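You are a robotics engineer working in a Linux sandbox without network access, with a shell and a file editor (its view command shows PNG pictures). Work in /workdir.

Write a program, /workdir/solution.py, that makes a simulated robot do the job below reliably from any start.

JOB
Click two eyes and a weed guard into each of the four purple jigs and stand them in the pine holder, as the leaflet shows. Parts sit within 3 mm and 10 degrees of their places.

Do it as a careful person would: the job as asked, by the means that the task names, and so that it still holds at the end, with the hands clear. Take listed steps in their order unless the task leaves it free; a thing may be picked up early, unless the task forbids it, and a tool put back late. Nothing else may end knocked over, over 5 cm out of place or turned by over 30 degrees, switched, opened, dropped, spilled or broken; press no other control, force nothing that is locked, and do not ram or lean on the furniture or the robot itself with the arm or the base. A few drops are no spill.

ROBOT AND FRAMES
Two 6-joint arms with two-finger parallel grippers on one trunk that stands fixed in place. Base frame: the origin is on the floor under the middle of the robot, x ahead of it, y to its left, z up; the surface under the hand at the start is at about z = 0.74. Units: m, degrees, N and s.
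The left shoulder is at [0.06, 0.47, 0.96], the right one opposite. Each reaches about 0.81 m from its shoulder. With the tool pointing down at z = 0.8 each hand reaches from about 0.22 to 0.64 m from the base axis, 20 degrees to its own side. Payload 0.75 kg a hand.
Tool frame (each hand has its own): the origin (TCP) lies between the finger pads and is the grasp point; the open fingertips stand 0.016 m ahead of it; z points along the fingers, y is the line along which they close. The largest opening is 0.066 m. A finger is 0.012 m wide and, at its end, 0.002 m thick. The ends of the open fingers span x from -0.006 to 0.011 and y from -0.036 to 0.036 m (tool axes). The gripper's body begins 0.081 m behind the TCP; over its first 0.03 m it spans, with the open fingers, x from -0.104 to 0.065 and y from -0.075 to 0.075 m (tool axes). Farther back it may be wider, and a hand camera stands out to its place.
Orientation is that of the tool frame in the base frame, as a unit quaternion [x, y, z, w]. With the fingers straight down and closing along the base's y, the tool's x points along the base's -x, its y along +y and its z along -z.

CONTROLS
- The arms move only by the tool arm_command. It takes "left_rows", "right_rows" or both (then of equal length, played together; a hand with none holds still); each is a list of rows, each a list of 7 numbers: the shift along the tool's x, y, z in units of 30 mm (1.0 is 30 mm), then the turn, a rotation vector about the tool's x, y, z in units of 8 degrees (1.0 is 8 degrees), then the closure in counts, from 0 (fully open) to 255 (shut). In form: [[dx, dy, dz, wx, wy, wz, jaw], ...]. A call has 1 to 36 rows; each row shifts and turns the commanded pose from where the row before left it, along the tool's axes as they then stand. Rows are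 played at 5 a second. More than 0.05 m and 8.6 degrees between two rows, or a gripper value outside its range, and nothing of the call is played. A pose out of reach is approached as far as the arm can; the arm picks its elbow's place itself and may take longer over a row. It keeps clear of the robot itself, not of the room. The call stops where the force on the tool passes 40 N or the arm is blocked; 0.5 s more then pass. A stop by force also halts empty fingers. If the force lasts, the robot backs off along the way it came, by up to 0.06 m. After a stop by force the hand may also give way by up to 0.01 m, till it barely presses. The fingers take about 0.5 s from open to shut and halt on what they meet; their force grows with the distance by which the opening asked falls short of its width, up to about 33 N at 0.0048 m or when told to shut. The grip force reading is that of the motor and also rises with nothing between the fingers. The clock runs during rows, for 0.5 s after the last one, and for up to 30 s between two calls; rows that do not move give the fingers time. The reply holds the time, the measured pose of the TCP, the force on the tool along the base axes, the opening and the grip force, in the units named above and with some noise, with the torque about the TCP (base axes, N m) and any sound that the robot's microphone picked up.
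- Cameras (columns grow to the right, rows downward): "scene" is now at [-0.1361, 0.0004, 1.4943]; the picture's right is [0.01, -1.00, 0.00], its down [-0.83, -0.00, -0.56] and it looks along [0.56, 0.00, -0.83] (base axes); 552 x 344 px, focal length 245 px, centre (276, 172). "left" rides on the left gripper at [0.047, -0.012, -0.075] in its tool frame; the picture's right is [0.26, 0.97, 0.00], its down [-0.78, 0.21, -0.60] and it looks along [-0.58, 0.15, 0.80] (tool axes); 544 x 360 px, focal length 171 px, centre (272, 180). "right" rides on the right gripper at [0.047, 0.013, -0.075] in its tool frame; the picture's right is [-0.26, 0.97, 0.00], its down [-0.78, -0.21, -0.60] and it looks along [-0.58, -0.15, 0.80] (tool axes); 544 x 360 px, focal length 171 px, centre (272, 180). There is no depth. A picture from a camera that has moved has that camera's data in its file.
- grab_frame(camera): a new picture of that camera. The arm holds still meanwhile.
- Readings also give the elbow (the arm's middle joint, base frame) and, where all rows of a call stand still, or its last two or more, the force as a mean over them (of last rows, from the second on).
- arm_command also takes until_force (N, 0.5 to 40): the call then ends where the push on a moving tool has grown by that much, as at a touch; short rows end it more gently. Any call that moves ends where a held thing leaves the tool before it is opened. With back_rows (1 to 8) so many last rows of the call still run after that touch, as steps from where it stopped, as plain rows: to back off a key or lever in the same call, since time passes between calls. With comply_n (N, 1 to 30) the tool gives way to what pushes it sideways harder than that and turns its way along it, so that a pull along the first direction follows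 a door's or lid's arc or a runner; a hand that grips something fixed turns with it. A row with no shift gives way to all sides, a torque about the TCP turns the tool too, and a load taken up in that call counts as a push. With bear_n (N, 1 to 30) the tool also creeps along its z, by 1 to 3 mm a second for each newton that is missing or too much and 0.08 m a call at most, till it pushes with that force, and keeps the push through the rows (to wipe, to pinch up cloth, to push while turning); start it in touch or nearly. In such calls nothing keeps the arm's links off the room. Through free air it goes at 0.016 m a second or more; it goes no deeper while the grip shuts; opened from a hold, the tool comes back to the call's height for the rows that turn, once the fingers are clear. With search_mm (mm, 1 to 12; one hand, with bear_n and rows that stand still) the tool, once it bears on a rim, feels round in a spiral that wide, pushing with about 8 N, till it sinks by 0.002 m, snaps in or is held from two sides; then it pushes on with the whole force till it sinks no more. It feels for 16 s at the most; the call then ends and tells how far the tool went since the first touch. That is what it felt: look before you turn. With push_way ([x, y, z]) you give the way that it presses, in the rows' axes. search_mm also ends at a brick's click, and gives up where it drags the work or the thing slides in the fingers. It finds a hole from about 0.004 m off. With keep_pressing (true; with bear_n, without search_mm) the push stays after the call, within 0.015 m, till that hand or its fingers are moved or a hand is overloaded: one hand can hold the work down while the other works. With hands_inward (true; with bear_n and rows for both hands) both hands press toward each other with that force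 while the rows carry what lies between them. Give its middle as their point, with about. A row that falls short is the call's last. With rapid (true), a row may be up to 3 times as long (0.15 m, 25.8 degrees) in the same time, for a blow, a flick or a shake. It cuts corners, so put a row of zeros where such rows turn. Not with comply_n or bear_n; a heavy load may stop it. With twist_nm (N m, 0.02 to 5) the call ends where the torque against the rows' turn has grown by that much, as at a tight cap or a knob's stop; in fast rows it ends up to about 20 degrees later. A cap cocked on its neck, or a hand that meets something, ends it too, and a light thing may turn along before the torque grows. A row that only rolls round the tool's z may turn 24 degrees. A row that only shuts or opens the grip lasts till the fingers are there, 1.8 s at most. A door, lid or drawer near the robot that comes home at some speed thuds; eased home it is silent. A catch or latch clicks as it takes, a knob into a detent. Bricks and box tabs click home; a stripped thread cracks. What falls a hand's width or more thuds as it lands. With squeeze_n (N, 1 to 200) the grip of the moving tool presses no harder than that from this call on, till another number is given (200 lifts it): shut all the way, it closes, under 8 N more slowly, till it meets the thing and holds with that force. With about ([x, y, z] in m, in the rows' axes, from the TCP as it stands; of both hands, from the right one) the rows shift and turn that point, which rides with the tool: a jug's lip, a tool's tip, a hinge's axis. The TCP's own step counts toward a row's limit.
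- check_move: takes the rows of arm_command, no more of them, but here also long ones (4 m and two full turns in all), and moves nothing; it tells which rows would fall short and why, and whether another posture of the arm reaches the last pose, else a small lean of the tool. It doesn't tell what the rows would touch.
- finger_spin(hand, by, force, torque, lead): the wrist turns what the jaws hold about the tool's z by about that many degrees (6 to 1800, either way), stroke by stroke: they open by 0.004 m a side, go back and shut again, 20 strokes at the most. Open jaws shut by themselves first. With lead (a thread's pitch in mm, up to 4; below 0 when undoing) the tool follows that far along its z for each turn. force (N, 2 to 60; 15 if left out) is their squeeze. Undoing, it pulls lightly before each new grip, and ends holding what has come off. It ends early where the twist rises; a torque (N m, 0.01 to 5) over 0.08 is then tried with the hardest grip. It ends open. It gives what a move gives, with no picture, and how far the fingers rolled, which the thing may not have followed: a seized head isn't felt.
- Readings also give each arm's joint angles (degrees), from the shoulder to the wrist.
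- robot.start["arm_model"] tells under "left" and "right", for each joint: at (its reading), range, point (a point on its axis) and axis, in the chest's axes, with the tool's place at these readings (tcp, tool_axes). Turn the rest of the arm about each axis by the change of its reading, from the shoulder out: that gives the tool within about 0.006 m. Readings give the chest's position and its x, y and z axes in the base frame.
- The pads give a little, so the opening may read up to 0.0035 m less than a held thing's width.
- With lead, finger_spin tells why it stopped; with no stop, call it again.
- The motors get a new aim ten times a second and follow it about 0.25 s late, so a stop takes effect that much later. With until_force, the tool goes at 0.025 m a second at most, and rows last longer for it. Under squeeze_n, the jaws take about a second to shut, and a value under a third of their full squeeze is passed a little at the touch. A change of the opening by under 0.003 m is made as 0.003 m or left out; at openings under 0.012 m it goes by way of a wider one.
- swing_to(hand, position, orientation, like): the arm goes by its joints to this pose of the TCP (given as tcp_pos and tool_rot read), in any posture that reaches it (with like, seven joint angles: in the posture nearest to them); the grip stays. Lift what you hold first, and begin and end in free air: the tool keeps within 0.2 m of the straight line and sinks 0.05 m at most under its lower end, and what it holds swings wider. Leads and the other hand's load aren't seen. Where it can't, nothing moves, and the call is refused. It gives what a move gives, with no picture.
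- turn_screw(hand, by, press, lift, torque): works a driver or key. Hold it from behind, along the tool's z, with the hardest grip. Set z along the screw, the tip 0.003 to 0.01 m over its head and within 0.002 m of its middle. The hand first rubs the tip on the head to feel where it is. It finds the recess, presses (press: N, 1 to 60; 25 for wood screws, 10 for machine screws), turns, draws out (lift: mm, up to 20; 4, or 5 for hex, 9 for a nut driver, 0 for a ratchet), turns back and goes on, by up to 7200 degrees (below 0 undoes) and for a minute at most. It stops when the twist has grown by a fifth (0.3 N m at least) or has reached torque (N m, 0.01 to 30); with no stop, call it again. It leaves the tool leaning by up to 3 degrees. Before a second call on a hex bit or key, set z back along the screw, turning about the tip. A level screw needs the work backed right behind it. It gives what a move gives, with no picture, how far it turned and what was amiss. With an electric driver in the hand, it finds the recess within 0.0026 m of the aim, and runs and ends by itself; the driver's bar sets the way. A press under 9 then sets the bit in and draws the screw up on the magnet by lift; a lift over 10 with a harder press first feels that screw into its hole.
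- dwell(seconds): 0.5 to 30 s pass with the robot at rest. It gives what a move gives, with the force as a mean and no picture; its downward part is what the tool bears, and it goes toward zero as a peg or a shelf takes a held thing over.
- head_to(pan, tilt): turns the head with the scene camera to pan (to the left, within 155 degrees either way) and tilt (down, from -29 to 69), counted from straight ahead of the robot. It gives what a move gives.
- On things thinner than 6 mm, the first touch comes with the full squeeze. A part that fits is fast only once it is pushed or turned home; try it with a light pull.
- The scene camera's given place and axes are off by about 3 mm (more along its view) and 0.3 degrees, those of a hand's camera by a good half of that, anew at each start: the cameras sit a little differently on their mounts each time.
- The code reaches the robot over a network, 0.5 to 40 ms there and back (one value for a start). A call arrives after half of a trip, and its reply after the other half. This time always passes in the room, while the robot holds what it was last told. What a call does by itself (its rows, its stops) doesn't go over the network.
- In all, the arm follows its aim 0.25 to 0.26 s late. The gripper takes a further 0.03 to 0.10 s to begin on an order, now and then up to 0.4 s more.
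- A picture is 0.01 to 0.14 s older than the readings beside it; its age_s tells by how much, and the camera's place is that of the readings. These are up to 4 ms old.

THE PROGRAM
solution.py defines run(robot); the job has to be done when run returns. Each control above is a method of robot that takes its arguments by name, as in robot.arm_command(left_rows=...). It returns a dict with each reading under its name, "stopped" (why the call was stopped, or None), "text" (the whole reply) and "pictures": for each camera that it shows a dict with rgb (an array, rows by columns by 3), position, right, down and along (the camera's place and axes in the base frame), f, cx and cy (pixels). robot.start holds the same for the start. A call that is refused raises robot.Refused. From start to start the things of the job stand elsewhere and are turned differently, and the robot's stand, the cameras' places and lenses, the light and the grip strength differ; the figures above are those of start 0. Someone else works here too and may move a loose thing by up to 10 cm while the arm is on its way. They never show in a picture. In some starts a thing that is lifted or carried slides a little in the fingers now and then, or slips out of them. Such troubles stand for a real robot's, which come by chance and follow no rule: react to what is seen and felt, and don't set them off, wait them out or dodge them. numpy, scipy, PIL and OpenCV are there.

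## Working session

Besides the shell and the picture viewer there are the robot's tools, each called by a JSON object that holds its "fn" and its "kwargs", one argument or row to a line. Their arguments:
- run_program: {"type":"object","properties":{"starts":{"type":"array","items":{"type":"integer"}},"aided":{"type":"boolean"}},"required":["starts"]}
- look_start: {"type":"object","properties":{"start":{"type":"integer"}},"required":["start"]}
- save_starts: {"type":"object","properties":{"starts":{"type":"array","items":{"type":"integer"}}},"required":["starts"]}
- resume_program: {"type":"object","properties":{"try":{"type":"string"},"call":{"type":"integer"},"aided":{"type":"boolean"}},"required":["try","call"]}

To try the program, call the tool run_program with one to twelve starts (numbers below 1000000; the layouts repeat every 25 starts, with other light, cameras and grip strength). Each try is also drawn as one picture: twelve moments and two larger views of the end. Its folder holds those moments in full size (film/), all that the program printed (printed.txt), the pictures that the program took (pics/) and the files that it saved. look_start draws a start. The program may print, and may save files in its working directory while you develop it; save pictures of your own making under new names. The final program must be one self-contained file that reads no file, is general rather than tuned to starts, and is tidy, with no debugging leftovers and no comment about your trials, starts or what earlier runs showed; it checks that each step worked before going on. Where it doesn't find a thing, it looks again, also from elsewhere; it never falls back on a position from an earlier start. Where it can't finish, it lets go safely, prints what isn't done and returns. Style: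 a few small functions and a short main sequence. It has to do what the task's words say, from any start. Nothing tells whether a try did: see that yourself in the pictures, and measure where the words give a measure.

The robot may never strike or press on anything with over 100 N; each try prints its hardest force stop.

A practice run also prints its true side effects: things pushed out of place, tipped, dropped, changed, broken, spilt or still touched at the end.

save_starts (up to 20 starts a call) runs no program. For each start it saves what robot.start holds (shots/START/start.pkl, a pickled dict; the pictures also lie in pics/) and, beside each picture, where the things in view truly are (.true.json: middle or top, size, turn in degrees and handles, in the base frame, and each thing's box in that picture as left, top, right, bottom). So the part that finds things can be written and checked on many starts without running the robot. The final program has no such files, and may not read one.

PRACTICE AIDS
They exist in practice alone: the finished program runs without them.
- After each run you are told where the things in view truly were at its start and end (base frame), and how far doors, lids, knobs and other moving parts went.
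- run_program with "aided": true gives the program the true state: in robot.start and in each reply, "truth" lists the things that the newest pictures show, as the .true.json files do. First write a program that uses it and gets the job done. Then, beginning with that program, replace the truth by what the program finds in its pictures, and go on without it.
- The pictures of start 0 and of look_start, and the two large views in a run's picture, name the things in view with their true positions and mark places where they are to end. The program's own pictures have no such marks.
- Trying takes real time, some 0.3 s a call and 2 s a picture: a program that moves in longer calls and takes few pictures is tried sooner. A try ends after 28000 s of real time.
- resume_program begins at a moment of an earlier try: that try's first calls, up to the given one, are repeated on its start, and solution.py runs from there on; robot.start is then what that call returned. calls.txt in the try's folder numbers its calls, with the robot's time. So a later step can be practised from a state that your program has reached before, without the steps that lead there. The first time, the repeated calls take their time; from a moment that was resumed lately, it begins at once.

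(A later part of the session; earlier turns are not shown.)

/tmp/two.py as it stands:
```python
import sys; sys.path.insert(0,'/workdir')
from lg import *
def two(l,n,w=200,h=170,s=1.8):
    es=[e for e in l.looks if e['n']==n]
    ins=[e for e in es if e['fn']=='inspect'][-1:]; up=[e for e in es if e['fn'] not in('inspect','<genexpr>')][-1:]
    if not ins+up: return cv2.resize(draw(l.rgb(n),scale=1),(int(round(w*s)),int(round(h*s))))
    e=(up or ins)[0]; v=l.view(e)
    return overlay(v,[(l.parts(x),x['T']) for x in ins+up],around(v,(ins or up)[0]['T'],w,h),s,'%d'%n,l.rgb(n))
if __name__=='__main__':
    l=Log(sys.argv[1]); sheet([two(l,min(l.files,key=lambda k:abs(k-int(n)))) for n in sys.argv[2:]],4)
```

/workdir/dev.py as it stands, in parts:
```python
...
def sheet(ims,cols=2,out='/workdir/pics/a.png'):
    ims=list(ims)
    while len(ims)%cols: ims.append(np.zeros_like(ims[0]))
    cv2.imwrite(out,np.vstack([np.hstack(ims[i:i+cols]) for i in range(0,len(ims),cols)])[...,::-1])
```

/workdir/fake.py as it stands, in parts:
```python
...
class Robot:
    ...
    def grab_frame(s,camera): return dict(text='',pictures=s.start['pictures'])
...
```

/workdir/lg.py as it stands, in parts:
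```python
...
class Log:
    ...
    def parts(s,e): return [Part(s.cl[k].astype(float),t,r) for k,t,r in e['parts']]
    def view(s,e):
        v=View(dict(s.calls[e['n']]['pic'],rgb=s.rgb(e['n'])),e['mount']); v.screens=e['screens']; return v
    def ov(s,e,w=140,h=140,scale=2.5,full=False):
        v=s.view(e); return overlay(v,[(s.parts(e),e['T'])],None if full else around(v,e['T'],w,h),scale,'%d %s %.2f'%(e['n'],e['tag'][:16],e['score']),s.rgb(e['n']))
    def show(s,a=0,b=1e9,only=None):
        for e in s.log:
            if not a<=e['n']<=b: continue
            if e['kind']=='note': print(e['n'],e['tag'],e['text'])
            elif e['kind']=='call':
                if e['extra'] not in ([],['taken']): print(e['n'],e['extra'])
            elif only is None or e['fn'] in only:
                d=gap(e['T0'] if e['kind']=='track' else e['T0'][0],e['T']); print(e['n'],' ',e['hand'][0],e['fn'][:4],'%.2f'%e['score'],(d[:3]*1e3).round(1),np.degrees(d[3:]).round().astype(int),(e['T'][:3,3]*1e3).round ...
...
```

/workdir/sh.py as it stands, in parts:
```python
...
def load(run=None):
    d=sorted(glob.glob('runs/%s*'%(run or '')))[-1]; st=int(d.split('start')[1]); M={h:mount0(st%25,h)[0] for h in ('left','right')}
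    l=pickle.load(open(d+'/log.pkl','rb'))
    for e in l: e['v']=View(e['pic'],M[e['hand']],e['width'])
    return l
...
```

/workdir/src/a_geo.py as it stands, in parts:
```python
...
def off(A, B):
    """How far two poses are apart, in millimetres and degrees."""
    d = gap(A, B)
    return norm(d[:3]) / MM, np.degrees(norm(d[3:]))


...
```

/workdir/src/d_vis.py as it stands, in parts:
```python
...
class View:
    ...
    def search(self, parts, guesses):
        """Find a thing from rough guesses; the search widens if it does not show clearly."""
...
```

View /workdir/pics/a.png

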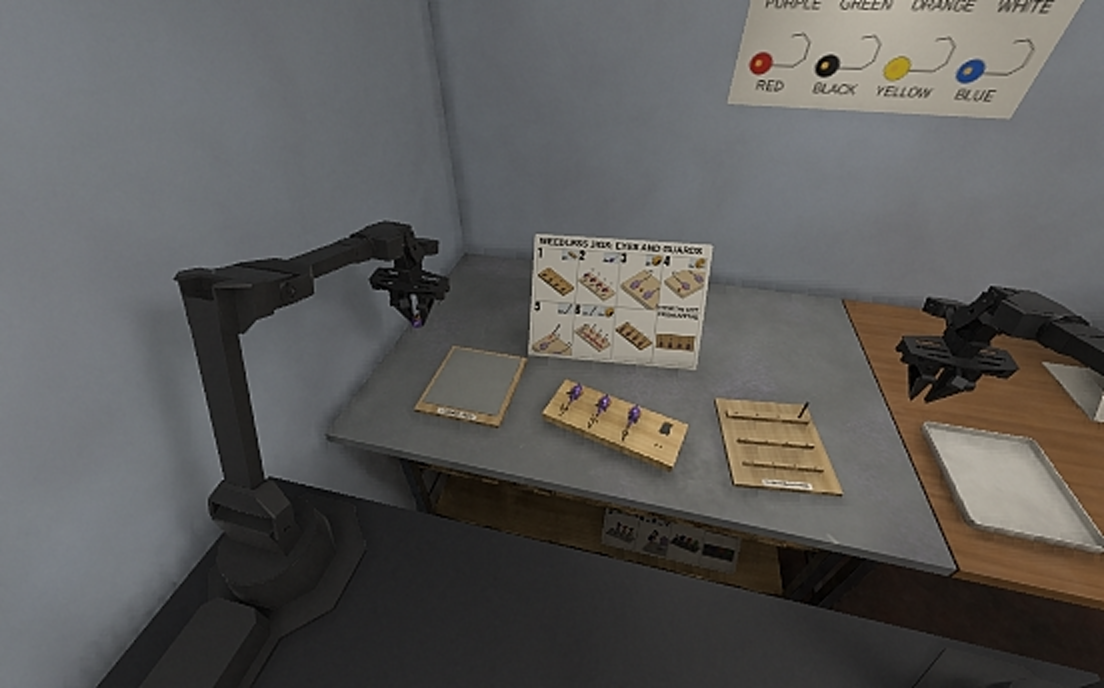

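```bash
cd /workdir && python - <<'E'
from lg import *
L=Log('036_start213')
es=[e for e in L.looks if e['n'] in(260,263,268,269,680,683,686,698,701,704) and e['fn'] in('find','update')]
sheet([L.ov(e,full=True,scale=1) for e in es][:9],3)
L.show(696,715)
E
cat /tmp/al.py
```

```text
696 stand:right begin
696 stand:right way 22 0.01 0.94
698   r insp 0.74 [ 0.1  0.2 -0. ] [0 0 0] [-14.1  -1.4  42.7]
698   r find 0.93 [-16.9   0.7 -16. ] [ 3 -2 -1] [-40.6  33.   53.4]
701   r insp 0.73 [-0.   0.2  0.1] [0 0 0] [-14.1  -1.4  42.9]
701   r upda 0.32 [-1.7  4.   4.1] [-1 -4 -1] [-20.8  18.8  62.3]
701   r <gen 0.52 [ 0.9 -0.8  1.6] [-3 -4  7] [-17.2  17.7  58.5]
701   r <gen 0.45 [ 5.  -1.7 -8.6] [ 2 -6  8] [-18.4  17.4  59. ]
701 stand:right align [-2.5 -6.7 -0.2] [11.1 -1.9 -1.6] 0
704   r insp 0.75 [ 0.1 -0.3 -0.2] [0 0 0] [-14.1  -1.7  42.7]
704   r upda 0.30 [-4.   3.7 11.1] [0 0 1] [-23.1  18.9  69.6]
704   r <gen 0.36 [-3.4  1.2  3.5] [ 7  5 -2] [-23.9  19.9  67.8]
704   r <gen 0.37 [  2.7  -5.9 -13.4] [-1  3 -3] [-23.   13.3  61.6]
705   r insp 0.76 [ 0.2 -0.4 -0.4] [0 0 0] [-14.   -1.8  42.5]
705   r find 0.81 [  9.  -12.2 -12.4] [ 5 12 -7] [-14.1   6.7  57.2]
705 stand:right align [ 3.8 -1.8 -7.5] [-13.1   0.6   3.3] 0
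708   r insp 0.71 [ 0.2  0.6 -0.1] [-1  0  0] [-13.8  -1.2  42.3]
708   r upda 0.18 [-0.  -0.2 -3.1] [1 0 0] [-20.1  15.   55. ]
708   r <gen 0.45 [  3.1  -4.  -10.4] [ 9 -2  4] [-14.2  10.9  39.2]
708   r <gen 0.21 [ 2.4 -1.3 -6.2] [ 0  3 -3] [-20.4  13.9  54.1]
709   r insp 0.74 [-0.1  0.4  0.4] [0 0 0] [-14.1  -1.5  42.9]
709   r find 0.92 [-11.1  12.1   0.9] [-4 -3 -1] [-31.2  27.1  55.8]
709 stand:right align [-1.  11.3 10.4] [ 2.9  1.9 -2.4] 0
711   r insp 0.75 [-0.1  0.2  0.3] [0 0 0] [-14.   -1.6  42.8]
711   r upda 0.83 [ 0.6 -3.9  0.1] [1 0 0] [-21.2  12.3  57.2]
711 stand:right align [ 2.8  1.5 -2.9] [-0.6 -0.7  0. ] 0
713   r insp 0.71 [ 0. -0.  0.] [0 0 0] [-14.   -1.6  42.8]
713   r upda 0.83 [ 1.1 -1.   0.3] [ 0 -1  1] [-19.4  15.7  58.9]
713 stand:right align [ 0.4 -0.6  0.3] [ 0.1 -1.1 -0.1] 0
import sys; sys.path.insert(0,'/workdir')
from lg import *
def al(run,a,last=7):
    l=Log(run); out=[]; on=False; R={}
    for e in l.log:
        if e['kind']=='call': R.update(e['r'])
        if e['kind']=='note' and e['text']=='begin':
            if on and e['n']>a: break
            on=e['n']==a
        elif on and e['kind']=='note' and e['text'].startswith(('align','push','EXC')):
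            h='left' if 'left' in e['tag'].split(',')[0] else 'right'
            out.append('%d %s'%(e['n'],e['text'][:60].replace('  ',' ')))
            q=np.round(R[h+'_joint angles']).astype(int); f=np.round(R[h+'_ft_force'])
    print('==',run,a,q,f); print('\n'.join(out[-last:]))
if __name__=='__main__':
    for x in sys.argv[1:]:
        s,a=x.split(':'); al(s,int(a))
```

View /workdir/pics/a.png

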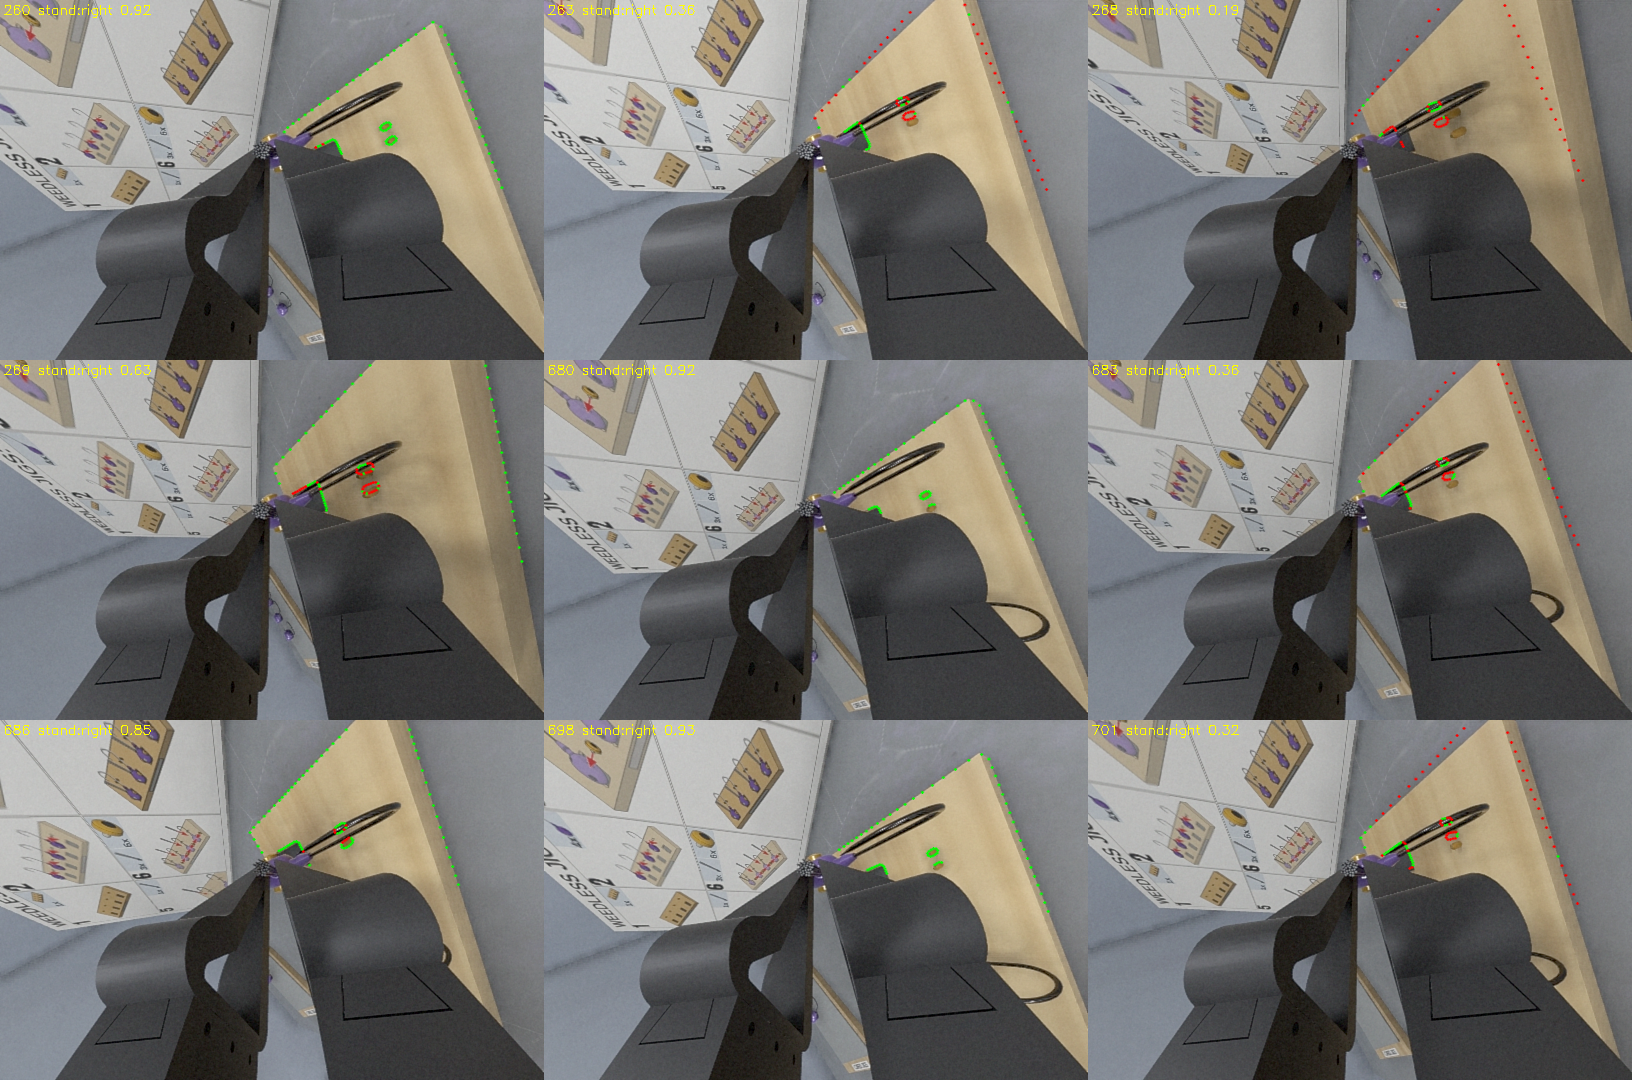

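```bash
cd /workdir && cat > /tmp/low.py <<'E'
import sys; sys.path.insert(0,'/workdir')
from lg import *
from multiprocessing import Pool
def one(d):
    L=Log(d); out=[]
    for i,e in enumerate(L.looks):
        if e['fn']=='update' and e['kind']=='track' and e['score']<0.5 and 'stray' not in e['tag']:
            nx=[x for x in L.looks[i+1:i+3] if x['n']==e['n'] and x['fn']=='<genexpr>']
            if not nx: continue
            w=max(nx,key=lambda x:x['score'])
            v=L.view(e); s=v.search(L.parts(e),[e['T0']])
            later=[x['score'] for x in L.looks[i+1:i+14] if x['fn']=='update' and x['n']>e['n']][:2]
            out.append('%s %d %s seen %.2f wider %.2f search %.2f  d(wider,search) %s d(pred,search) %s next %s'%(d[-3:],e['n'],e['tag'][:18],e['score'],w['score'],s.score,np.round(off(w['T'],s.pose)),np.round(off(e['T0'],s.pose)),np.round(later,2).tolist()))
    return out
if __name__=='__main__':
    with Pool(4) as p:
        for o in p.map(one,sorted(glob.glob('/workdir/runs/03[56]_start*'))):
            for x in o: print(x)
E
nproc; time python /tmp/low.py
```

```text
2
213 263 stand:right seen 0.36 wider 0.51 search 0.82  d(wider,search) [1. 7.] d(pred,search) [4. 1.] next [0.41, 0.19]
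213 265 stand:right seen 0.41 wider 0.51 search 0.83  d(wider,search) [ 4. 11.] d(pred,search) [3. 8.] next [0.19, 0.65]
213 268 stand:right seen 0.19 wider 0.31 search 0.58  d(wider,search) [11.  9.] d(pred,search) [11. 10.] next [0.65, 0.76]
213 451 take_over:right seen 0.25 wider 0.91 search 0.89  d(wider,search) [0. 0.] d(pred,search) [4. 1.] next [0.81, 0.85]
213 683 stand:right seen 0.36 wider 0.51 search 0.77  d(wider,search) [ 5. 11.] d(pred,search) [4. 1.] next [0.13, 0.16]
213 685 stand:right seen 0.13 wider 0.36 search 0.85  d(wider,search) [14. 12.] d(pred,search) [ 9. 14.] next [0.16, 0.14]
213 689 stand:right seen 0.16 wider 0.45 search 0.94  d(wider,search) [22.  9.] d(pred,search) [15.  3.] next [0.14, 0.32]
213 691 stand:right seen 0.14 wider 0.25 search 0.31  d(wider,search) [20. 36.] d(pred,search) [32. 23.] next [0.32, 0.3]
213 701 stand:right seen 0.32 wider 0.52 search 0.78  d(wider,search) [ 5. 11.] d(pred,search) [5. 1.] next [0.3, 0.18]
213 704 stand:right seen 0.30 wider 0.37 search 0.80  d(wider,search) [12. 12.] d(pred,search) [10. 14.] next [0.18, 0.83]
213 708 stand:right seen 0.18 wider 0.45 search 0.94  d(wider,search) [29. 14.] d(pred,search) [16.  4.] next [0.83, 0.83]
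222 257 fit:right,guard seen 0.11 wider 0.78 search 0.80  d(wider,search) [0. 1.] d(pred,search) [9. 2.] next [0.74, 0.75]
222 1213 fit:right,guard seen 0.12 wider 0.75 search 0.75  d(wider,search) [0. 0.] d(pred,search) [11.  2.] next [0.7, 0.72]
222 1378 fit:right,guard seen 0.49 wider 0.78 search 0.77  d(wider,search) [0. 1.] d(pred,search) [8. 0.] next [0.73, 0.22]
222 1408 put_away:right seen 0.22 wider 0.92 search 0.92  d(wider,search) [0. 0.] d(pred,search) [4. 1.] next [0.89, 0.86]
223 1304 put_away:right seen 0.16 wider 0.58 search 0.93  d(wider,search) [16.  6.] d(pred,search) [8. 2.] next [0.6, 0.59]
223 1313 put_away:right seen 0.10 wider 0.28 search 0.58  d(wider,search) [10.  6.] d(pred,search) [10.  4.] next [0.9, 0.91]
real	0m6.108s
user	0m7.244s
sys	0m0.489s
```

```bash
cd /workdir && python - <<'E'
from lg import *
L=Log('036_start222')
def seg(a):
    on=False
    for e in L.log:
        if e['kind']=='note' and e['text']=='begin':
            if on: break
            on=e['n']==a
        elif on and e['kind']=='note' and e['text'].startswith(('push','guard','EXC','fitted')): 
            t=e['text'].split()
            print(e['n'],e['text'][:50],end=' | ')
    print('\n')
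for a in (208,1176,1288): seg(a)
E
python sm.py 036_start222 | grep -i guard | cut -c1-220
```

```text
214 guard 0.83 [1. 1.] [12.7 -0.3 29.6] | 220 push 7.55 4.17 8.44  | 221 push 13.55 4.03 13.55  | 235 push 7.58 3.74 7.24  | 236 push 13.58 -0.26 7.77  | 237 push 17.58 -0.50 10.41  | 238 push 21.58 -0.91 8.73  | 239 push 25.58 -0.89 10.43  | 240 push 29.58 -1.23 18.00  | 241 push 33.58 -1.19 14.10  | 242 push 37.58 -1.21 14.31  | 243 push 41.58 -1.37 20.90  | 244 push 45.58 -1.67 16.01  | 245 push 49.58 -1.59 17.36  | 246 push 53.58 -1.36 18.93  | 247 push 57.58 -1.69 19.66  | 248 push 61.58 -1.65 21.34  | 249 push 65.58 -1.55 24.85  | 250 push 69.58 -2.12 26.13  | 251 push 73.58 -2.23 25.85  | 252 push 77.58 -2.17 28.67  | 271 push 6.75 4.71 12.05  | 272 push 12.75 4.59 12.66  | 279 push 8.12 4.86 8.87  | 280 push 14.12 4.76 12.64  | 284 push 7.44 1.14 5.28  | 285 push 13.44 -0.94 8.16  | 286 push 17.44 -0.89 9.08  | 287 push 21.44 -1.53 13.94  | 288 push 25.44 -1.47 10.57  | 289 push 29.44 -1.50 13.37  | 290 push 33.44 -1.60 19.61  | 291 push 37.44 -1.32 17.78  | 292 push 41.44 -1.76 19.11  | 293 push 45.44 -1.71 21.68  | 294 push 49.44 -1.72 17.45  | 295 push 53.44 -1.81 24.09  | 296 push 57.44 -1.63 21.91  | 297 push 61.44 -2.10 20.89  | 298 push 65.44 -1.97 23.65  | 299 push 69.44 -2.17 26.31  | 300 push 73.44 -2.11 29.34  | 301 push 77.44 -2.10 25.88  | 303 EXC Trouble('the guard does not click in') | 

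1191 push 7.53 2.53 4.86  | 1192 push 13.53 -0.52 10.58  | 1193 push 17.53 -0.53 10.00  | 1194 push 21.53 -0.64 9.98  | 1195 push 25.53 -1.60 10.81  | 1196 push 29.53 -1.54 15.01  | 1197 push 33.53 -1.63 15.51  | 1198 push 37.53 -1.51 15.24  | 1199 push 41.53 -1.67 16.84  | 1200 push 45.53 -1.64 15.94  | 1201 push 49.53 -2.07 17.27  | 1202 push 53.53 -2.19 18.25  | 1203 push 57.53 -1.89 21.86  | 1204 push 61.53 -2.21 21.41  | 1205 push 65.53 -2.22 22.92  | 1206 push 69.53 -2.42 23.69  | 1207 push 73.53 -2.23 27.93  | 1208 push 77.53 -2.65 25.29  | 1230 push 7.21 3.72 7.02  | 1231 push 13.21 3.76 9.97  | 1238 push 7.62 3.91 10.52  | 1239 push 13.62 3.81 11.64  | 1248 push 7.54 4.18 6.14  | 1249 push 13.54 4.22 9.25  | 1265 push 8.86 3.16 6.61  | 1266 push 14.86 -0.59 6.54  | 1267 push 18.86 -0.90 7.64  | 1268 push 22.86 -1.44 9.12  | 1269 push 26.86 -1.94 11.58  | 1270 push 30.86 -1.80 12.68  | 1271 push 34.86 -2.08 14.33  | 1272 push 38.86 -2.19 18.91  | 1273 push 42.86 -2.06 16.19  | 1274 push 46.86 -2.13 18.88  | 1275 push 50.86 -2.21 20.91  | 1276 push 54.86 -2.52 18.30  | 1277 push 58.86 -2.45 19.66  | 1278 push 62.86 -2.67 22.62  | 1279 push 66.86 -2.43 26.28  | 1280 push 70.86 -2.45 23.18  | 1281 push 74.86 -2.61 27.55  | 1282 push 78.86 -2.66 25.51  | 1284 EXC Trouble('the guard does not click in') | 

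1313 push 7.63 3.39 10.73  | 1314 push 13.63 3.28 12.73  | 1321 push 8.28 3.74 6.33  | 1322 push 14.28 3.83 11.46  | 1335 push 8.09 4.01 9.47  | 1336 push 14.09 3.99 13.65  | 1348 push 7.59 4.73 9.02  | 1349 push 13.59 4.63 13.12  | 1356 push 9.07 1.79 5.63  | 1357 push 15.07 -0.64 8.62  | 1358 push 19.07 -1.46 7.94  | 1359 push 23.07 -1.44 13.81  | 1360 push 27.07 -1.47 10.60  | 1361 push 31.07 -1.43 12.54  | 1362 push 35.07 -1.58 16.65  | 1363 push 39.07 -1.52 15.69  | 1364 push 43.07 -1.50 17.52  | 1365 push 47.07 -1.88 16.61  | 1366 push 51.07 -1.92 19.52  | 1367 push 55.07 -1.94 19.17  | 1368 push 59.07 -2.15 20.44  | 1369 push 63.07 -2.16 21.69  | 1370 push 67.07 -1.91 24.85  | 1371 push 71.07 -2.11 22.11  | 1372 push 75.07 -2.39 26.29  | 1373 push 79.07 -2.47 28.92  | 1381 push 8.16 0.69 7.01  | 1382 push 14.16 -1.01 8.45  | 1383 push 18.16 -1.29 11.37  | 1384 push 22.16 -1.42 9.91  | 1385 push 26.16 -2.04 10.97  | 1386 push 30.16 -1.86 13.32  | 1387 push 34.16 -1.83 14.27  | 1388 push 38.16 -1.75 17.93  | 1389 push 42.16 -2.02 15.32  | 1390 push 46.16 -2.01 18.36  | 1391 push 50.16 -2.05 22.30  | 1392 push 54.16 -2.30 20.71  | 1393 push 58.16 -2.22 22.64  | 1394 push 62.16 -2.28 22.02  | 1395 push 66.16 -2.52 25.19  | 1396 push 70.16 -2.50 24.97  | 1397 push 74.16 -2.69 25.35  | 1398 push 78.16 -2.74 25.76  | 1400 EXC Trouble('the guard does not click in') | 

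188 fetch_part:right,guard al5 sc0.37 in9.00  guard 0.81 [1.8 1.4] [12.9  0.  28.7]
208 fit:right,guard al16 sc0.11 in0.69 d14 l4.0 f14|d78 l-2.2 f29|d13 l4.6 f13|d14 l4.8 f13|d77 l-2.1 f26 guard 0.83 [1. 1.] [12.7 -0.3 29.6] EXC Trouble('the guard does not click in')
307 fit:right,guard al7 sc0.41 in0.73 d26 l-1.4 f11* guard 0.88 [2.7 5.4] [12.2 -0.4 26.9] fitted 0.68 0.11 heard: snap
619 fetch_part:right,guard al5 sc0.35 in9.00  guard 0.82 [1.3 1. ] [13.8 -0.1 28.2]
638 fit:right,guard al66 sc0.61 in0.70 d12 l4.7 f13|d14 l4.8 f15|d15 l5.8 f15|d14 l3.5 f16|d12 l5.0 f14|d14 l3.6 f11|d14 l4.1 f12|d14 l4.3 f16|d14 l4.5 f8|d15 l5.2 f13|d13 l4.4 f11|d14 l4.3 f12|d15 l5.5 f14|d14 l4.9 f15|
1145 fetch_part:right,guard al9 sc0.38 in9.00  guard 0.84 [1.5 1.5] [13.3 -0.5 28.8]
1176 fit:right,guard al22 sc0.12 in0.68 d78 l-2.6 f25|d13 l3.8 f10|d14 l3.8 f12|d14 l4.2 f9|d79 l-2.7 f26 EXC Trouble('the guard does not click in')
1288 fit:right,guard al21 sc0.49 in0.70 d14 l3.3 f13|d14 l3.8 f11|d14 l4.0 f14|d14 l4.6 f13|d79 l-2.5 f29|d78 l-2.7 f26 EXC Trouble('the guard does not click in')
1404 put_away:right al56 sc0.22 in0.73 d14 l3.1 f17|d14 l3.1 f19|d14 l3.0 f23|d14 l3.1 f15|d15 l3.1 f22|d14 l2.8 f25|d14 l4.7 f22|d15 l3.8 f22|d14 l-1.1 f20 guard 0.88 [3.7 3.5] [12.3 -0.3 25.3]
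1624 fetch_part:right,guard al11 sc0.38 in9.00  guard 0.87 [1.3 1.1] [14.  -0.3 29. ]
1663 fit:right,guard al6 sc0.74 in0.67 d22 l-0.6 f9* fitted 0.74 0.08 heard: snap
2056 fetch_part:right,guard al10 sc0.50 in9.00  guard 0.88 [1.3 1. ] [13.2 -0.5 28.9]
2092 fit:right,guard al6 sc0.66 in0.74 d18 l-0.7 f11* fitted 0.73 0.14 heard: snap
```

```bash
cd /workdir && python - <<'E'
from lg import *
L=Log('036_start222')
for a,b in((208,330),(1176,1215),(1663,1690)):
  for e in L.log:
    if a<=e['n']<=b and e['kind']=='note' and not e['text'].startswith('push'): print(e['n'],e['text'][:70])
E
python /tmp/two.py 036_start222 219 234 257 283 306 324 1190 1213 1264 1355 1380 1678
```

```text
208 guard 0.81 [1.8 1.4] [12.9  0.  28.7]
208 begin
208 way 11 -0.07 0.96
210 way 15 -0.05 0.98
214 guard 0.83 [1. 1.] [12.7 -0.3 29.6]
214 align [-0.9 -2.6  1.2] [-0.4 -0.7  0.1] 0
216 align [ 0.9 -0.7 -0.1] [-1.   0.3 -0.2] 0
219 align [-0.5  0.1 -0.5] [-0.2 -0.1  0. ] 0
225 align [-1.3  0.2 -0.9] [ 0.4 -0.1  0.2] 0
228 align [-0.6 -0.6  0.3] [ 0.5 -0.6  0.2] 0
231 align [ 0.8 -0.5  0.1] [ 0.7 -0.7  0.3] 0
234 align [ 0.1 -0.3 -0.4] [ 0.7 -1.1  0.8] 0
257 align [1.4 4.2 8.4] [-2.3 -0.2 -0.7] 0
259 align [ 0.9 -0.1 -0.4] [0.4 0.3 0.4] 0
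262 align [-1.9  0.1 -2.4] [0.8 0.8 0.1] 0
264 align [ 0.3 -0.7 -0.6] [0.8 0.2 0.3] 0
267 align [-0.6 -1.  -1.5] [1.2 0.3 0.1] 0
270 align [-0.1 -0.3 -1.2] [ 1.4  0.6 -0. ] 0
276 align [-1.2  0.6  0.3] [-0.3 -0.2  0. ] 0
278 align [0.4 0.1 0.1] [-0.2 -0.  -0.1] 0
283 align [-0.3  0.  -0.6] [-0.2 -0.3  0.1] 0
303 EXC Trouble('the guard does not click in')
304 way 20 -0.06 0.94
305 way 15 -0.02 0.95
307 begin
307 way 17 -0.08 0.94
309 way 13 -0.08 1.02
313 guard 0.88 [2.7 5.4] [12.2 -0.4 26.9]
313 align [-1.3 -3.5  2.1] [ 2.1  5.8 -0.3] 0
315 align [ 0.1 -1.7 -1.4] [ 0.9 -0.1  0.6] 0
318 align [ 1.7 -0.8 -2.3] [-0.2  0.9 -0.5] 0
320 align [-1.4  1.4  0.6] [-0.2  0.6 -0.4] 0
322 align [ 0.3 -0.4  0.7] [-0.3  0.7 -0.5] 0
325 align [ 0.8 -0.9  0.1] [-0.   0.4 -0.6] 0
328 align [-0.   0.5 -0.3] [-1.   0.5 -0.9] 0
1176 guard 0.84 [1.5 1.5] [13.3 -0.5 28.8]
1176 begin
1176 way 14 -0.09 0.99
1178 way 15 -0.10 1.07
1182 align [ 0.4 -0.9 -1.3] [0.6 0.  0.4] 0
1185 align [0.4 0.7 0.2] [ 0.6 -0.1  0.8] 0
1188 align [ 1.3 -0.1 -0.4] [0.2 0.9 0.9] 0
1190 align [-0.5  0.2 -0.5] [0.4 0.5 1.1] 0
1213 align [4.6 3.7 9. ] [ 0.4  1.6 -0.1] 0
1215 align [ 0.1  0.5 -1.3] [-1.  -0.1  0. ] 0
1663 guard 0.87 [1.3 1.1] [14.  -0.3 29. ]
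1663 begin
1663 way 18 -0.10 0.98
1665 way 17 -0.08 1.05
1669 align [-2.5 -4.6  2.6] [ 0.7 -0.2 -0.2] 0
1671 align [-2.5 -0.4  0.9] [ 0.7 -0.1 -0.9] 0
1674 align [-2.5  0.1 -1.7] [ 0.1  0.1 -0.1] 0
1677 align [-1.1 -0.8 -0.9] [0.6 0.3 0.2] 0
1680 align [ 0.9  0.5 -0.2] [ 0.5  0.7 -0.2] 0
1683 align [ 0.2  0.4 -0.5] [1.1 0.9 0.2] 0
```

View /workdir/pics/a.png

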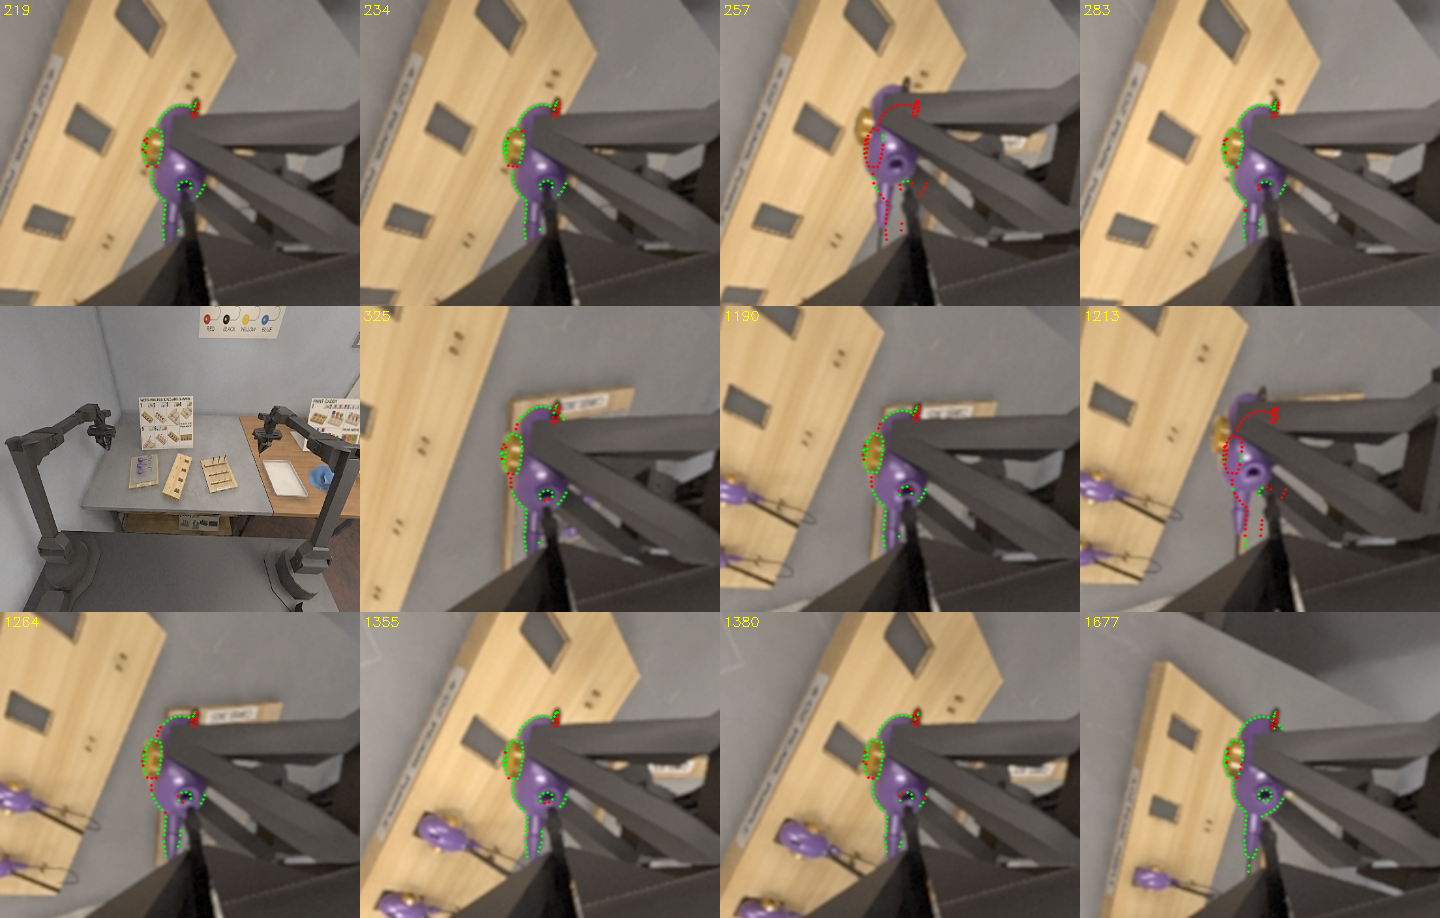

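```bash
cd /workdir && cat src/c_shapes.py | sed -n 1,137p; cat > solution.py <<'E'
import pickle
def run(robot):
    out=[]
    for cam in ("left","right","scene"):
        r=robot.grab_frame(camera=cam); out.append(r)
        for t in r.get("truth",[]):
            if any(w in str(t) for w in ("guard","jig")): print(cam,t)
    pickle.dump((robot.start,out),open("p.pkl","wb"))
E
```

```text
# ---------------------------------------------------------------- shapes

# A part is the convex hull of a cloud. Its role: a "solid" is followed by its outline and hides
# what lies behind it, a "mark" is only followed, a "screen" only hides, a "wire" is a thin line.
Part = namedtuple("Part", "cloud tint role")


def lathe(profile, count=28):
    a = np.linspace(0, 2 * np.pi, count, endpoint=False)
    return np.vstack([np.c_[r * np.cos(a), r * np.sin(a), np.full(count, z)]
                      for r, z in profile]) * MM


def slab(x0, x1, y0, y1, heights):
    corners = np.array([[x0, y0], [x1, y0], [x1, y1], [x0, y1]])
    rim = np.linspace(corners, np.roll(corners, -1, 0), 24).reshape(-1, 2)
    return np.vstack([np.insert(rim, 2, z, 1) for z in heights]) * MM


def paving(x0, x1, y0, y1, z):
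    """Small balls that lie just under a level face."""
    xs, ys = (np.linspace(a + 2.5, b - 2.5, int((b - a) / 4)) for a, b in ((x0, x1), (y0, y1)))
    return np.array([[x, y, z - 2.5, 2.5] for x in xs for y in ys])


def placed(T, parts, role=None):
    return [Part(apply(T, p.cloud), p.tint, role or p.role) for p in parts
            if role is None or p.role in ("solid", "screen")]


FINGER = np.array([[13.7, 12.8, -10], [8.7, 0.3, 16.2], [-1.3, -0.1, 15.3], [-10.3, 2.4, -10]])
PAD_X, FINGERTIP = 3.7, 15.8
GRIP_POINT = np.array([PAD_X, 0, 10]) * MM


def fingers(opening):
    near, tip_near, tip_far, far = FINGER
    heel = tip_far + 2.6 * (far - tip_far)
    blade = [tip_near, tip_far, tip_near + 2.6 * (near - tip_near), heel, heel + [0, 50, 0]]
    root = [[17, 6, -30], [17, 40, -30], [20, 40, -60], [-15, 40, -90], [-20, 4, -90], heel]
    return [Part((np.array(cloud) + [0, opening / 2, 0]) * [1, side, 1] * MM, "dark", "screen")
            for cloud in (blade, root) for side in (-1, 1)]


# Eyes and guards have their origin at the root of the stem, which points down their z axis.
STEM = 6
EYE = [Part(lathe([(6.25, 0), (6.4, 3.1), (3.03, 4.86)]), "gold", "solid"),
       Part(lathe([(3.03, 4.86), (1.8, 5.3)]), "hole", "mark")]
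GUARD = [Part(lathe([(3.04, 0), (3.04, 2.2)], 16), "dark", "solid"),
         Part(lathe([(2.35, 2.2), (3.15, 48)], 12), "dark", "solid")]
STEM_CLOUD = lathe([(1.85, 0), (1.85, 1 - STEM), (1.15, -STEM)], 12)
LOOSE = {"eye": EYE + [Part(STEM_CLOUD, "steel", "solid")], "guard": GUARD + [Part(STEM_CLOUD, "dark", "solid")]}
END_FOR_END = {"eye": shift(z=3) @ spin(Y, 180), "guard": shift(z=42) @ spin(Y, 180)}

# A jig has its origin between the eyes, x toward the hook and z up when it stands.
SEATS = {"left eye": shift(y=9.4) @ facing(Y, -X),
         "right eye": shift(y=-9.4) @ facing(-Y, -X),
         "guard": shift(13.6, 0, 10.1) @ spin(Y, 50)}
EYES = ("left eye", "right eye")
JIG_BALLS = np.array([[-6, 0, 0, 15], [8, 0, 0, 15], [28, 0, -3, 6], [42, 0, -3, 4],
                      [56, 0, -3, 4], [70, 0, -3, 4], [81, 0, 2, 4], [86, 0, 11, 4],
                      [81, 0, 20, 4], [70, 0, 25, 4], [59, 0, 25, 4]])
EYE_BALLS = np.array([[0, 0, 0, 7]])
GUARD_BALLS = np.array([[0, 0, z, 5] for z in (8, 20, 32, 44)])
DONE_BALLS = np.vstack([JIG_BALLS, balls(SEATS["guard"], GUARD_BALLS) / MM])


def bare_jig():
    t = np.linspace(0, 2 * np.pi, 48, endpoint=False)[:, None]
    y = np.linspace(-9.4, 9.4, 11) + 0 * t
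    c, s = np.sqrt(1 - (y / 12.71) ** 2) * [np.cos(t), np.sin(t)]
    head = np.stack([0.69 + 18.07 * c, y, np.maximum(12.28 * s * (1 + 0.09 * c) - 0.84, -10.98)], -1)
    axis = shift(z=-2.91) @ spin(Y, 90)
    bend = np.linspace(0, np.pi, 20)
    hook = np.c_[np.r_[np.linspace(38, 69, 13), 71.9 + 13.95 * np.sin(bend), 69, 66.5, 64],
                 np.zeros(36),
                 np.r_[np.full(13, -2.91), 11.04 - 13.95 * np.cos(bend), 25, 25, 25]]
    return [Part(head.reshape(-1, 3) * MM, "purple", "solid"),
            Part(apply(axis, lathe([(3.32, 14), (3.32, 27.45)], 16)), "purple", "solid"),
            Part(apply(axis, lathe([(3.59, 27.45), (1.73, 35.71)], 16)), "purple", "solid"),
            Part(hook * MM, "dark", "wire"),
            Part(apply(shift(-12.39, 0, 10.97) @ spin(X, 90), lathe([(2.82, 0)], 14)), "dark", "wire")]


def jig_shape(fitted):
    parts = bare_jig()
    for name, seat in SEATS.items():
        socket = [Part(lathe([(2.5, -1.3) if name == "guard" else (2.07, 0)], 20), "hole", "mark")]
        parts += placed(seat, socket if name not in fitted else GUARD if name == "guard" else EYE)
    return parts


def shape_of(name, fitted):
    if name == "jig":
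        return jig_shape(fitted)
    return EYE + [Part(STEM_CLOUD, "steel", "screen")] if name == "eye" else LOOSE[name]


# The parts board has its origin amid the eyes, at the height of the rails' tops.
BOARD_HEIGHT = 0.764
SPOTS = {"eye": [shift(x, y) for y in (60, 20, -20, -60) for x in (-27.5, 27.5)],
         "guard": [shift(97.5, y) for y in (66, 22, -22, -66)]}
BOARD_FACES = np.vstack([paving(-72.5, 147.5, -99.7, 99.7, -12.4),
                         *(paving(x - 4, x + 4, -76, 76, 0) for x in (-27.5, 27.5, 97.5))])


def board_shape(stock):
    parts = [Part(slab(-72.5, 147.5, -99.7, 99.7, (-24, -12.4)), "wood", "mark")]
    for name, shape in (("eye", EYE), ("guard", GUARD)):
        for k, spot in enumerate(SPOTS[name]):
            parts += placed(spot, shape if k in stock[name] else [Part(lathe([(2.1, 0)], 12), "hole", "mark")])
    return parts


# The holder has its origin in the middle of its top. BERTHS are the poses of jigs standing in it.
HOLDER_HEIGHT = 0.764
PITCH = 70
POCKETS = [PITCH * k for k in (-1.5, -0.5, 0.5, 1.5)]
BERTHS = [shift(x, -27.9, 7) @ spin(Z, 90) for x in POCKETS]
HOLDER_FACES = np.vstack([paving(-145, 145, -57.5, 57.5, z) for z in (0, -12)])
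PIN_BALLS = np.array([[x + side, 26, 4, 4] for x in POCKETS for side in (-4.6, 4.6)])


def holder_shape():
    parts = [Part(slab(-145, 145, -57.5, 57.5, (-24, 0)), "wood", "mark")]
    for x in POCKETS:
        rim = np.vstack([slab(x - 11, x + 11, -42.7, -11.7, [0]),
                         slab(x - 9, x + 9, -44.7, -9.7, [0])])
        parts.append(Part(rim, "hole", "mark"))
        pin = [Part(lathe([(1.93, 0), (1.93, 5.7), (1, 7.7)], 12), "hole", "solid")]
        parts += placed(shift(x - 4.6, 26), pin) + placed(shift(x + 4.6, 26), pin)
    return parts


HOLDER = holder_shape()
```

{"fn": "resume_program", "kwargs": {
  "try": "036_start222",
  "call": 246,
  "aided": true
}}

```text
start 222: the program ran to its end; ended at 327 s after 3 calls; force stops 0; side effects: wj jig1 is still touched; wj guard1 is still touched; wj jig1 does not stay where it was left; wj eye b1 does not stay where it was left; wj guard1 does not stay where it was left; picture: runs/037_start222/film.png
truly, at the start (base frame, m): pine jig holder middle [0.531, 0.029, 0.756], turned -18.0 degrees; musky jig middle [0.501, 0.269, 0.764], turned -77.0 degrees; musky jig middle [0.545, 0.272, 0.764], turned -82.0 degrees; musky jig middle [0.593, 0.286, 0.764], turned -75.0 degrees; musky jig middle [0.636, 0.29, 0.764], turned -80.0 degrees; stem eye middle [0.478, -0.21, 0.763], turned -78.0 degrees; stem eye middle [0.486, -0.249, 0.763], turned -78.0 degrees; stem eye middle [0.494, -0.288, 0.763], turned -78.0 degrees; stem eye middle [0.502, -0.327, 0.763], turned -78.0 degrees; jig board middle [0.561, 0.281, 0.747], turned -79.0 degrees; eye and guard board middle [0.554, -0.255, 0.752], turned -78.0 degrees
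truly, at the end (base frame, m): pine jig holder middle [0.531, 0.029, 0.756], turned -18.0 degrees; musky jig middle [0.494, -0.018, 0.884], turned -12.0 degrees; musky jig middle [0.545, 0.272, 0.764], turned -82.0 degrees; musky jig middle [0.593, 0.286, 0.764], turned -75.0 degrees; stem eye middle [0.468, 0.0, 0.868], turned -117.0 degrees; stem eye middle [0.468, -0.017, 0.859], turned 28.0 degrees; long weed guard middle [0.485, -0.024, 0.893], turned -21.0 degrees; stem eye middle [0.486, -0.25, 0.763], turned -78.0 degrees; eye and guard board middle [0.554, -0.256, 0.752], turned -78.0 degrees; jig board middle [0.561, 0.281, 0.747], turned -79.0 degrees; jig leaflet middle [0.839, 0.132, 0.873], turned -86.0 degrees
ntre': [0.531, 0.029, 0.756], 'size': [0.29, 0.115, 0.032], 'yaw': -18.0, 'tilt': 0, 'foot_top_z': [0.74, 0.772]}
right {'name': 'musky jig', 'centre': [0.494, -0.018, 0.884], 'size': [0.104, 0.019, 0.038], 'yaw': -12.0, 'tilt': 40, 'foot_top_z': [0.842, 0.927]}
right {'name': 'musky jig', 'centre': [0.545, 0.272, 0.764], 'size': [0.104, 0.019, 0.038], 'yaw': -82.0, 'tilt': 90, 'foot_top_z': [0.755, 0.774]}
right {'name': 'musky jig', 'centre': [0.593, 0.286, 0.764], 'size': [0.104, 0.019, 0.038], 'yaw': -75.0, 'tilt': 90, 'foot_top_z': [0.755, 0.774]}
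right {'name': 'musky jig', 'centre': [0.636, 0.29, 0.764], 'size': [0.104, 0.019, 0.038], 'yaw': -80.0, 'tilt': 90, 'foot_top_z': [0.755, 0.774]}
right {'name': 'long weed guard', 'centre': [0.485, -0.024, 0.893], 'size': [0.007, 0.007, 0.054], 'yaw': -21.0, 'tilt': 38, 'foot_top_z': [0.869, 0.917]}
right {'name': 'eye and guard board', 'centre': [0.554, -0.256, 0.752], 'size': [0.2, 0.22, 0.024], 'yaw': -78.0, 'tilt': 0, 'foot_top_z': [0.74, 0.764]}
right {'name': 'jig board', 'centre': [0.561, 0.281, 0.747], 'size': [0.2, 0.22, 0.015], 'yaw': -79.0, 'tilt': 0, 'foot_top_z': [0.74, 0.755]}
right {'name': 'jig leaflet', 'centre': [0.839, 0.132, 0.873], 'size': [0.42, 0.193, 0.265], 'yaw': -86.0, 'tilt': 0, 'foot_top_z': [0.74, 1.005]}
scene {'name': 'pine jig holder', 'centre': [0.531, 0.029, 0.756], 'size': [0.29, 0.115, 0.032], 'yaw': -18.0, 'tilt': 0, 'foot_top_z': [0.74, 0.772]}
scene {'name': 'musky jig', 'centre': [0.494, -0.018, 0.884], 'size': [0.104, 0.019, 0.038], 'yaw': -12.0, 'tilt': 40, 'foot_top_z': [0.842, 0.927]}
scene {'name': 'musky jig', 'centre': [0.545, 0.272, 0.764], 'size': [0.104, 0.019, 0.038], 'yaw': -82.0, 'tilt': 90, 'foot_top_z': [0.755, 0.774]}
scene {'name': 'musky jig', 'centre': [0.593, 0.286, 0.764], 'size': [0.104, 0.019, 0.038], 'yaw': -75.0, 'tilt': 90, 'foot_top_z': [0.755, 0.774]}
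scene {'name': 'long weed guard', 'centre': [0.485, -0.024, 0.893], 'size': [0.007, 0.007, 0.054], 'yaw': -21.0, 'tilt': 38, 'foot_top_z': [0.869, 0.917]}
scene {'name': 'eye and guard board', 'centre': [0.554, -0.256, 0.752], 'size': [0.2, 0.22, 0.024], 'yaw': -78.0, 'tilt': 0, 'foot_top_z': [0.74, 0.764]}
scene {'name': 'jig board', 'centre': [0.561, 0.281, 0.747], 'size': [0.2, 0.22, 0.015], 'yaw': -79.0, 'tilt': 0, 'foot_top_z': [0.74, 0.755]}
scene {'name': 'jig leaflet', 'centre': [0.839, 0.132, 0.873], 'size': [0.42, 0.193, 0.265], 'yaw': -86.0, 'tilt': 0, 'foot_top_z': [0.74, 1.005]}
```

```bash
cd /workdir && python - <<'E'
import pickle,cv2,numpy as np
s,out=pickle.load(open('runs/037_start222/p.pkl','rb'))
ims=[]
for r,cam in zip(out[:2],('left','right')):
    im=r['pictures'][cam]['rgb'][60:240,170:370]
    im=(255*(im/255.)**0.6).astype(np.uint8)
    ims.append(cv2.resize(im,None,fx=4,fy=4,interpolation=cv2.INTER_CUBIC))
cv2.imwrite('pics/a.png',np.hstack(ims)[...,::-1])
for t in out[0]['truth']+out[1]['truth']:
    if t['centre'][2]>0.8: print(t)
E
ls runs/037_start222/film
```

```text
{'name': 'musky jig', 'centre': [0.494, -0.018, 0.885], 'size': [0.104, 0.019, 0.038], 'yaw': -12.0, 'tilt': 40, 'foot_top_z': [0.842, 0.927]}
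{'name': 'stem eye', 'centre': [0.468, 0.0, 0.868], 'size': [0.013, 0.013, 0.011], 'yaw': -117.0, 'tilt': 62, 'foot_top_z': [0.858, 0.877]}
{'name': 'long weed guard', 'centre': [0.485, -0.024, 0.893], 'size': [0.007, 0.007, 0.054], 'yaw': -21.0, 'tilt': 38, 'foot_top_z': [0.869, 0.917]}
{'name': 'jig leaflet', 'centre': [0.839, 0.132, 0.873], 'size': [0.42, 0.193, 0.265], 'yaw': -86.0, 'tilt': 0, 'foot_top_z': [0.74, 1.005]}
{'name': 'musky jig', 'centre': [0.494, -0.018, 0.884], 'size': [0.104, 0.019, 0.038], 'yaw': -12.0, 'tilt': 40, 'foot_top_z': [0.842, 0.927]}
{'name': 'stem eye', 'centre': [0.468, 0.0, 0.868], 'size': [0.013, 0.013, 0.011], 'yaw': -117.0, 'tilt': 62, 'foot_top_z': [0.858, 0.877]}
{'name': 'stem eye', 'centre': [0.468, -0.017, 0.859], 'size': [0.013, 0.013, 0.011], 'yaw': 28.0, 'tilt': 118, 'foot_top_z': [0.849, 0.87]}
{'name': 'long weed guard', 'centre': [0.485, -0.024, 0.893], 'size': [0.007, 0.007, 0.054], 'yaw': -21.0, 'tilt': 38, 'foot_top_z': [0.869, 0.917]}
{'name': 'jig leaflet', 'centre': [0.839, 0.132, 0.873], 'size': [0.42, 0.193, 0.265], 'yaw': -86.0, 'tilt': 0, 'foot_top_z': [0.74, 1.005]}
00_0s.png
01_21s.png
02_45s.png
03_64s.png
04_88s.png
05_110s.png
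06_137s.png
07_166s.png
08_206s.png
09_245s.png
10_306s.png
11_327s.png
```

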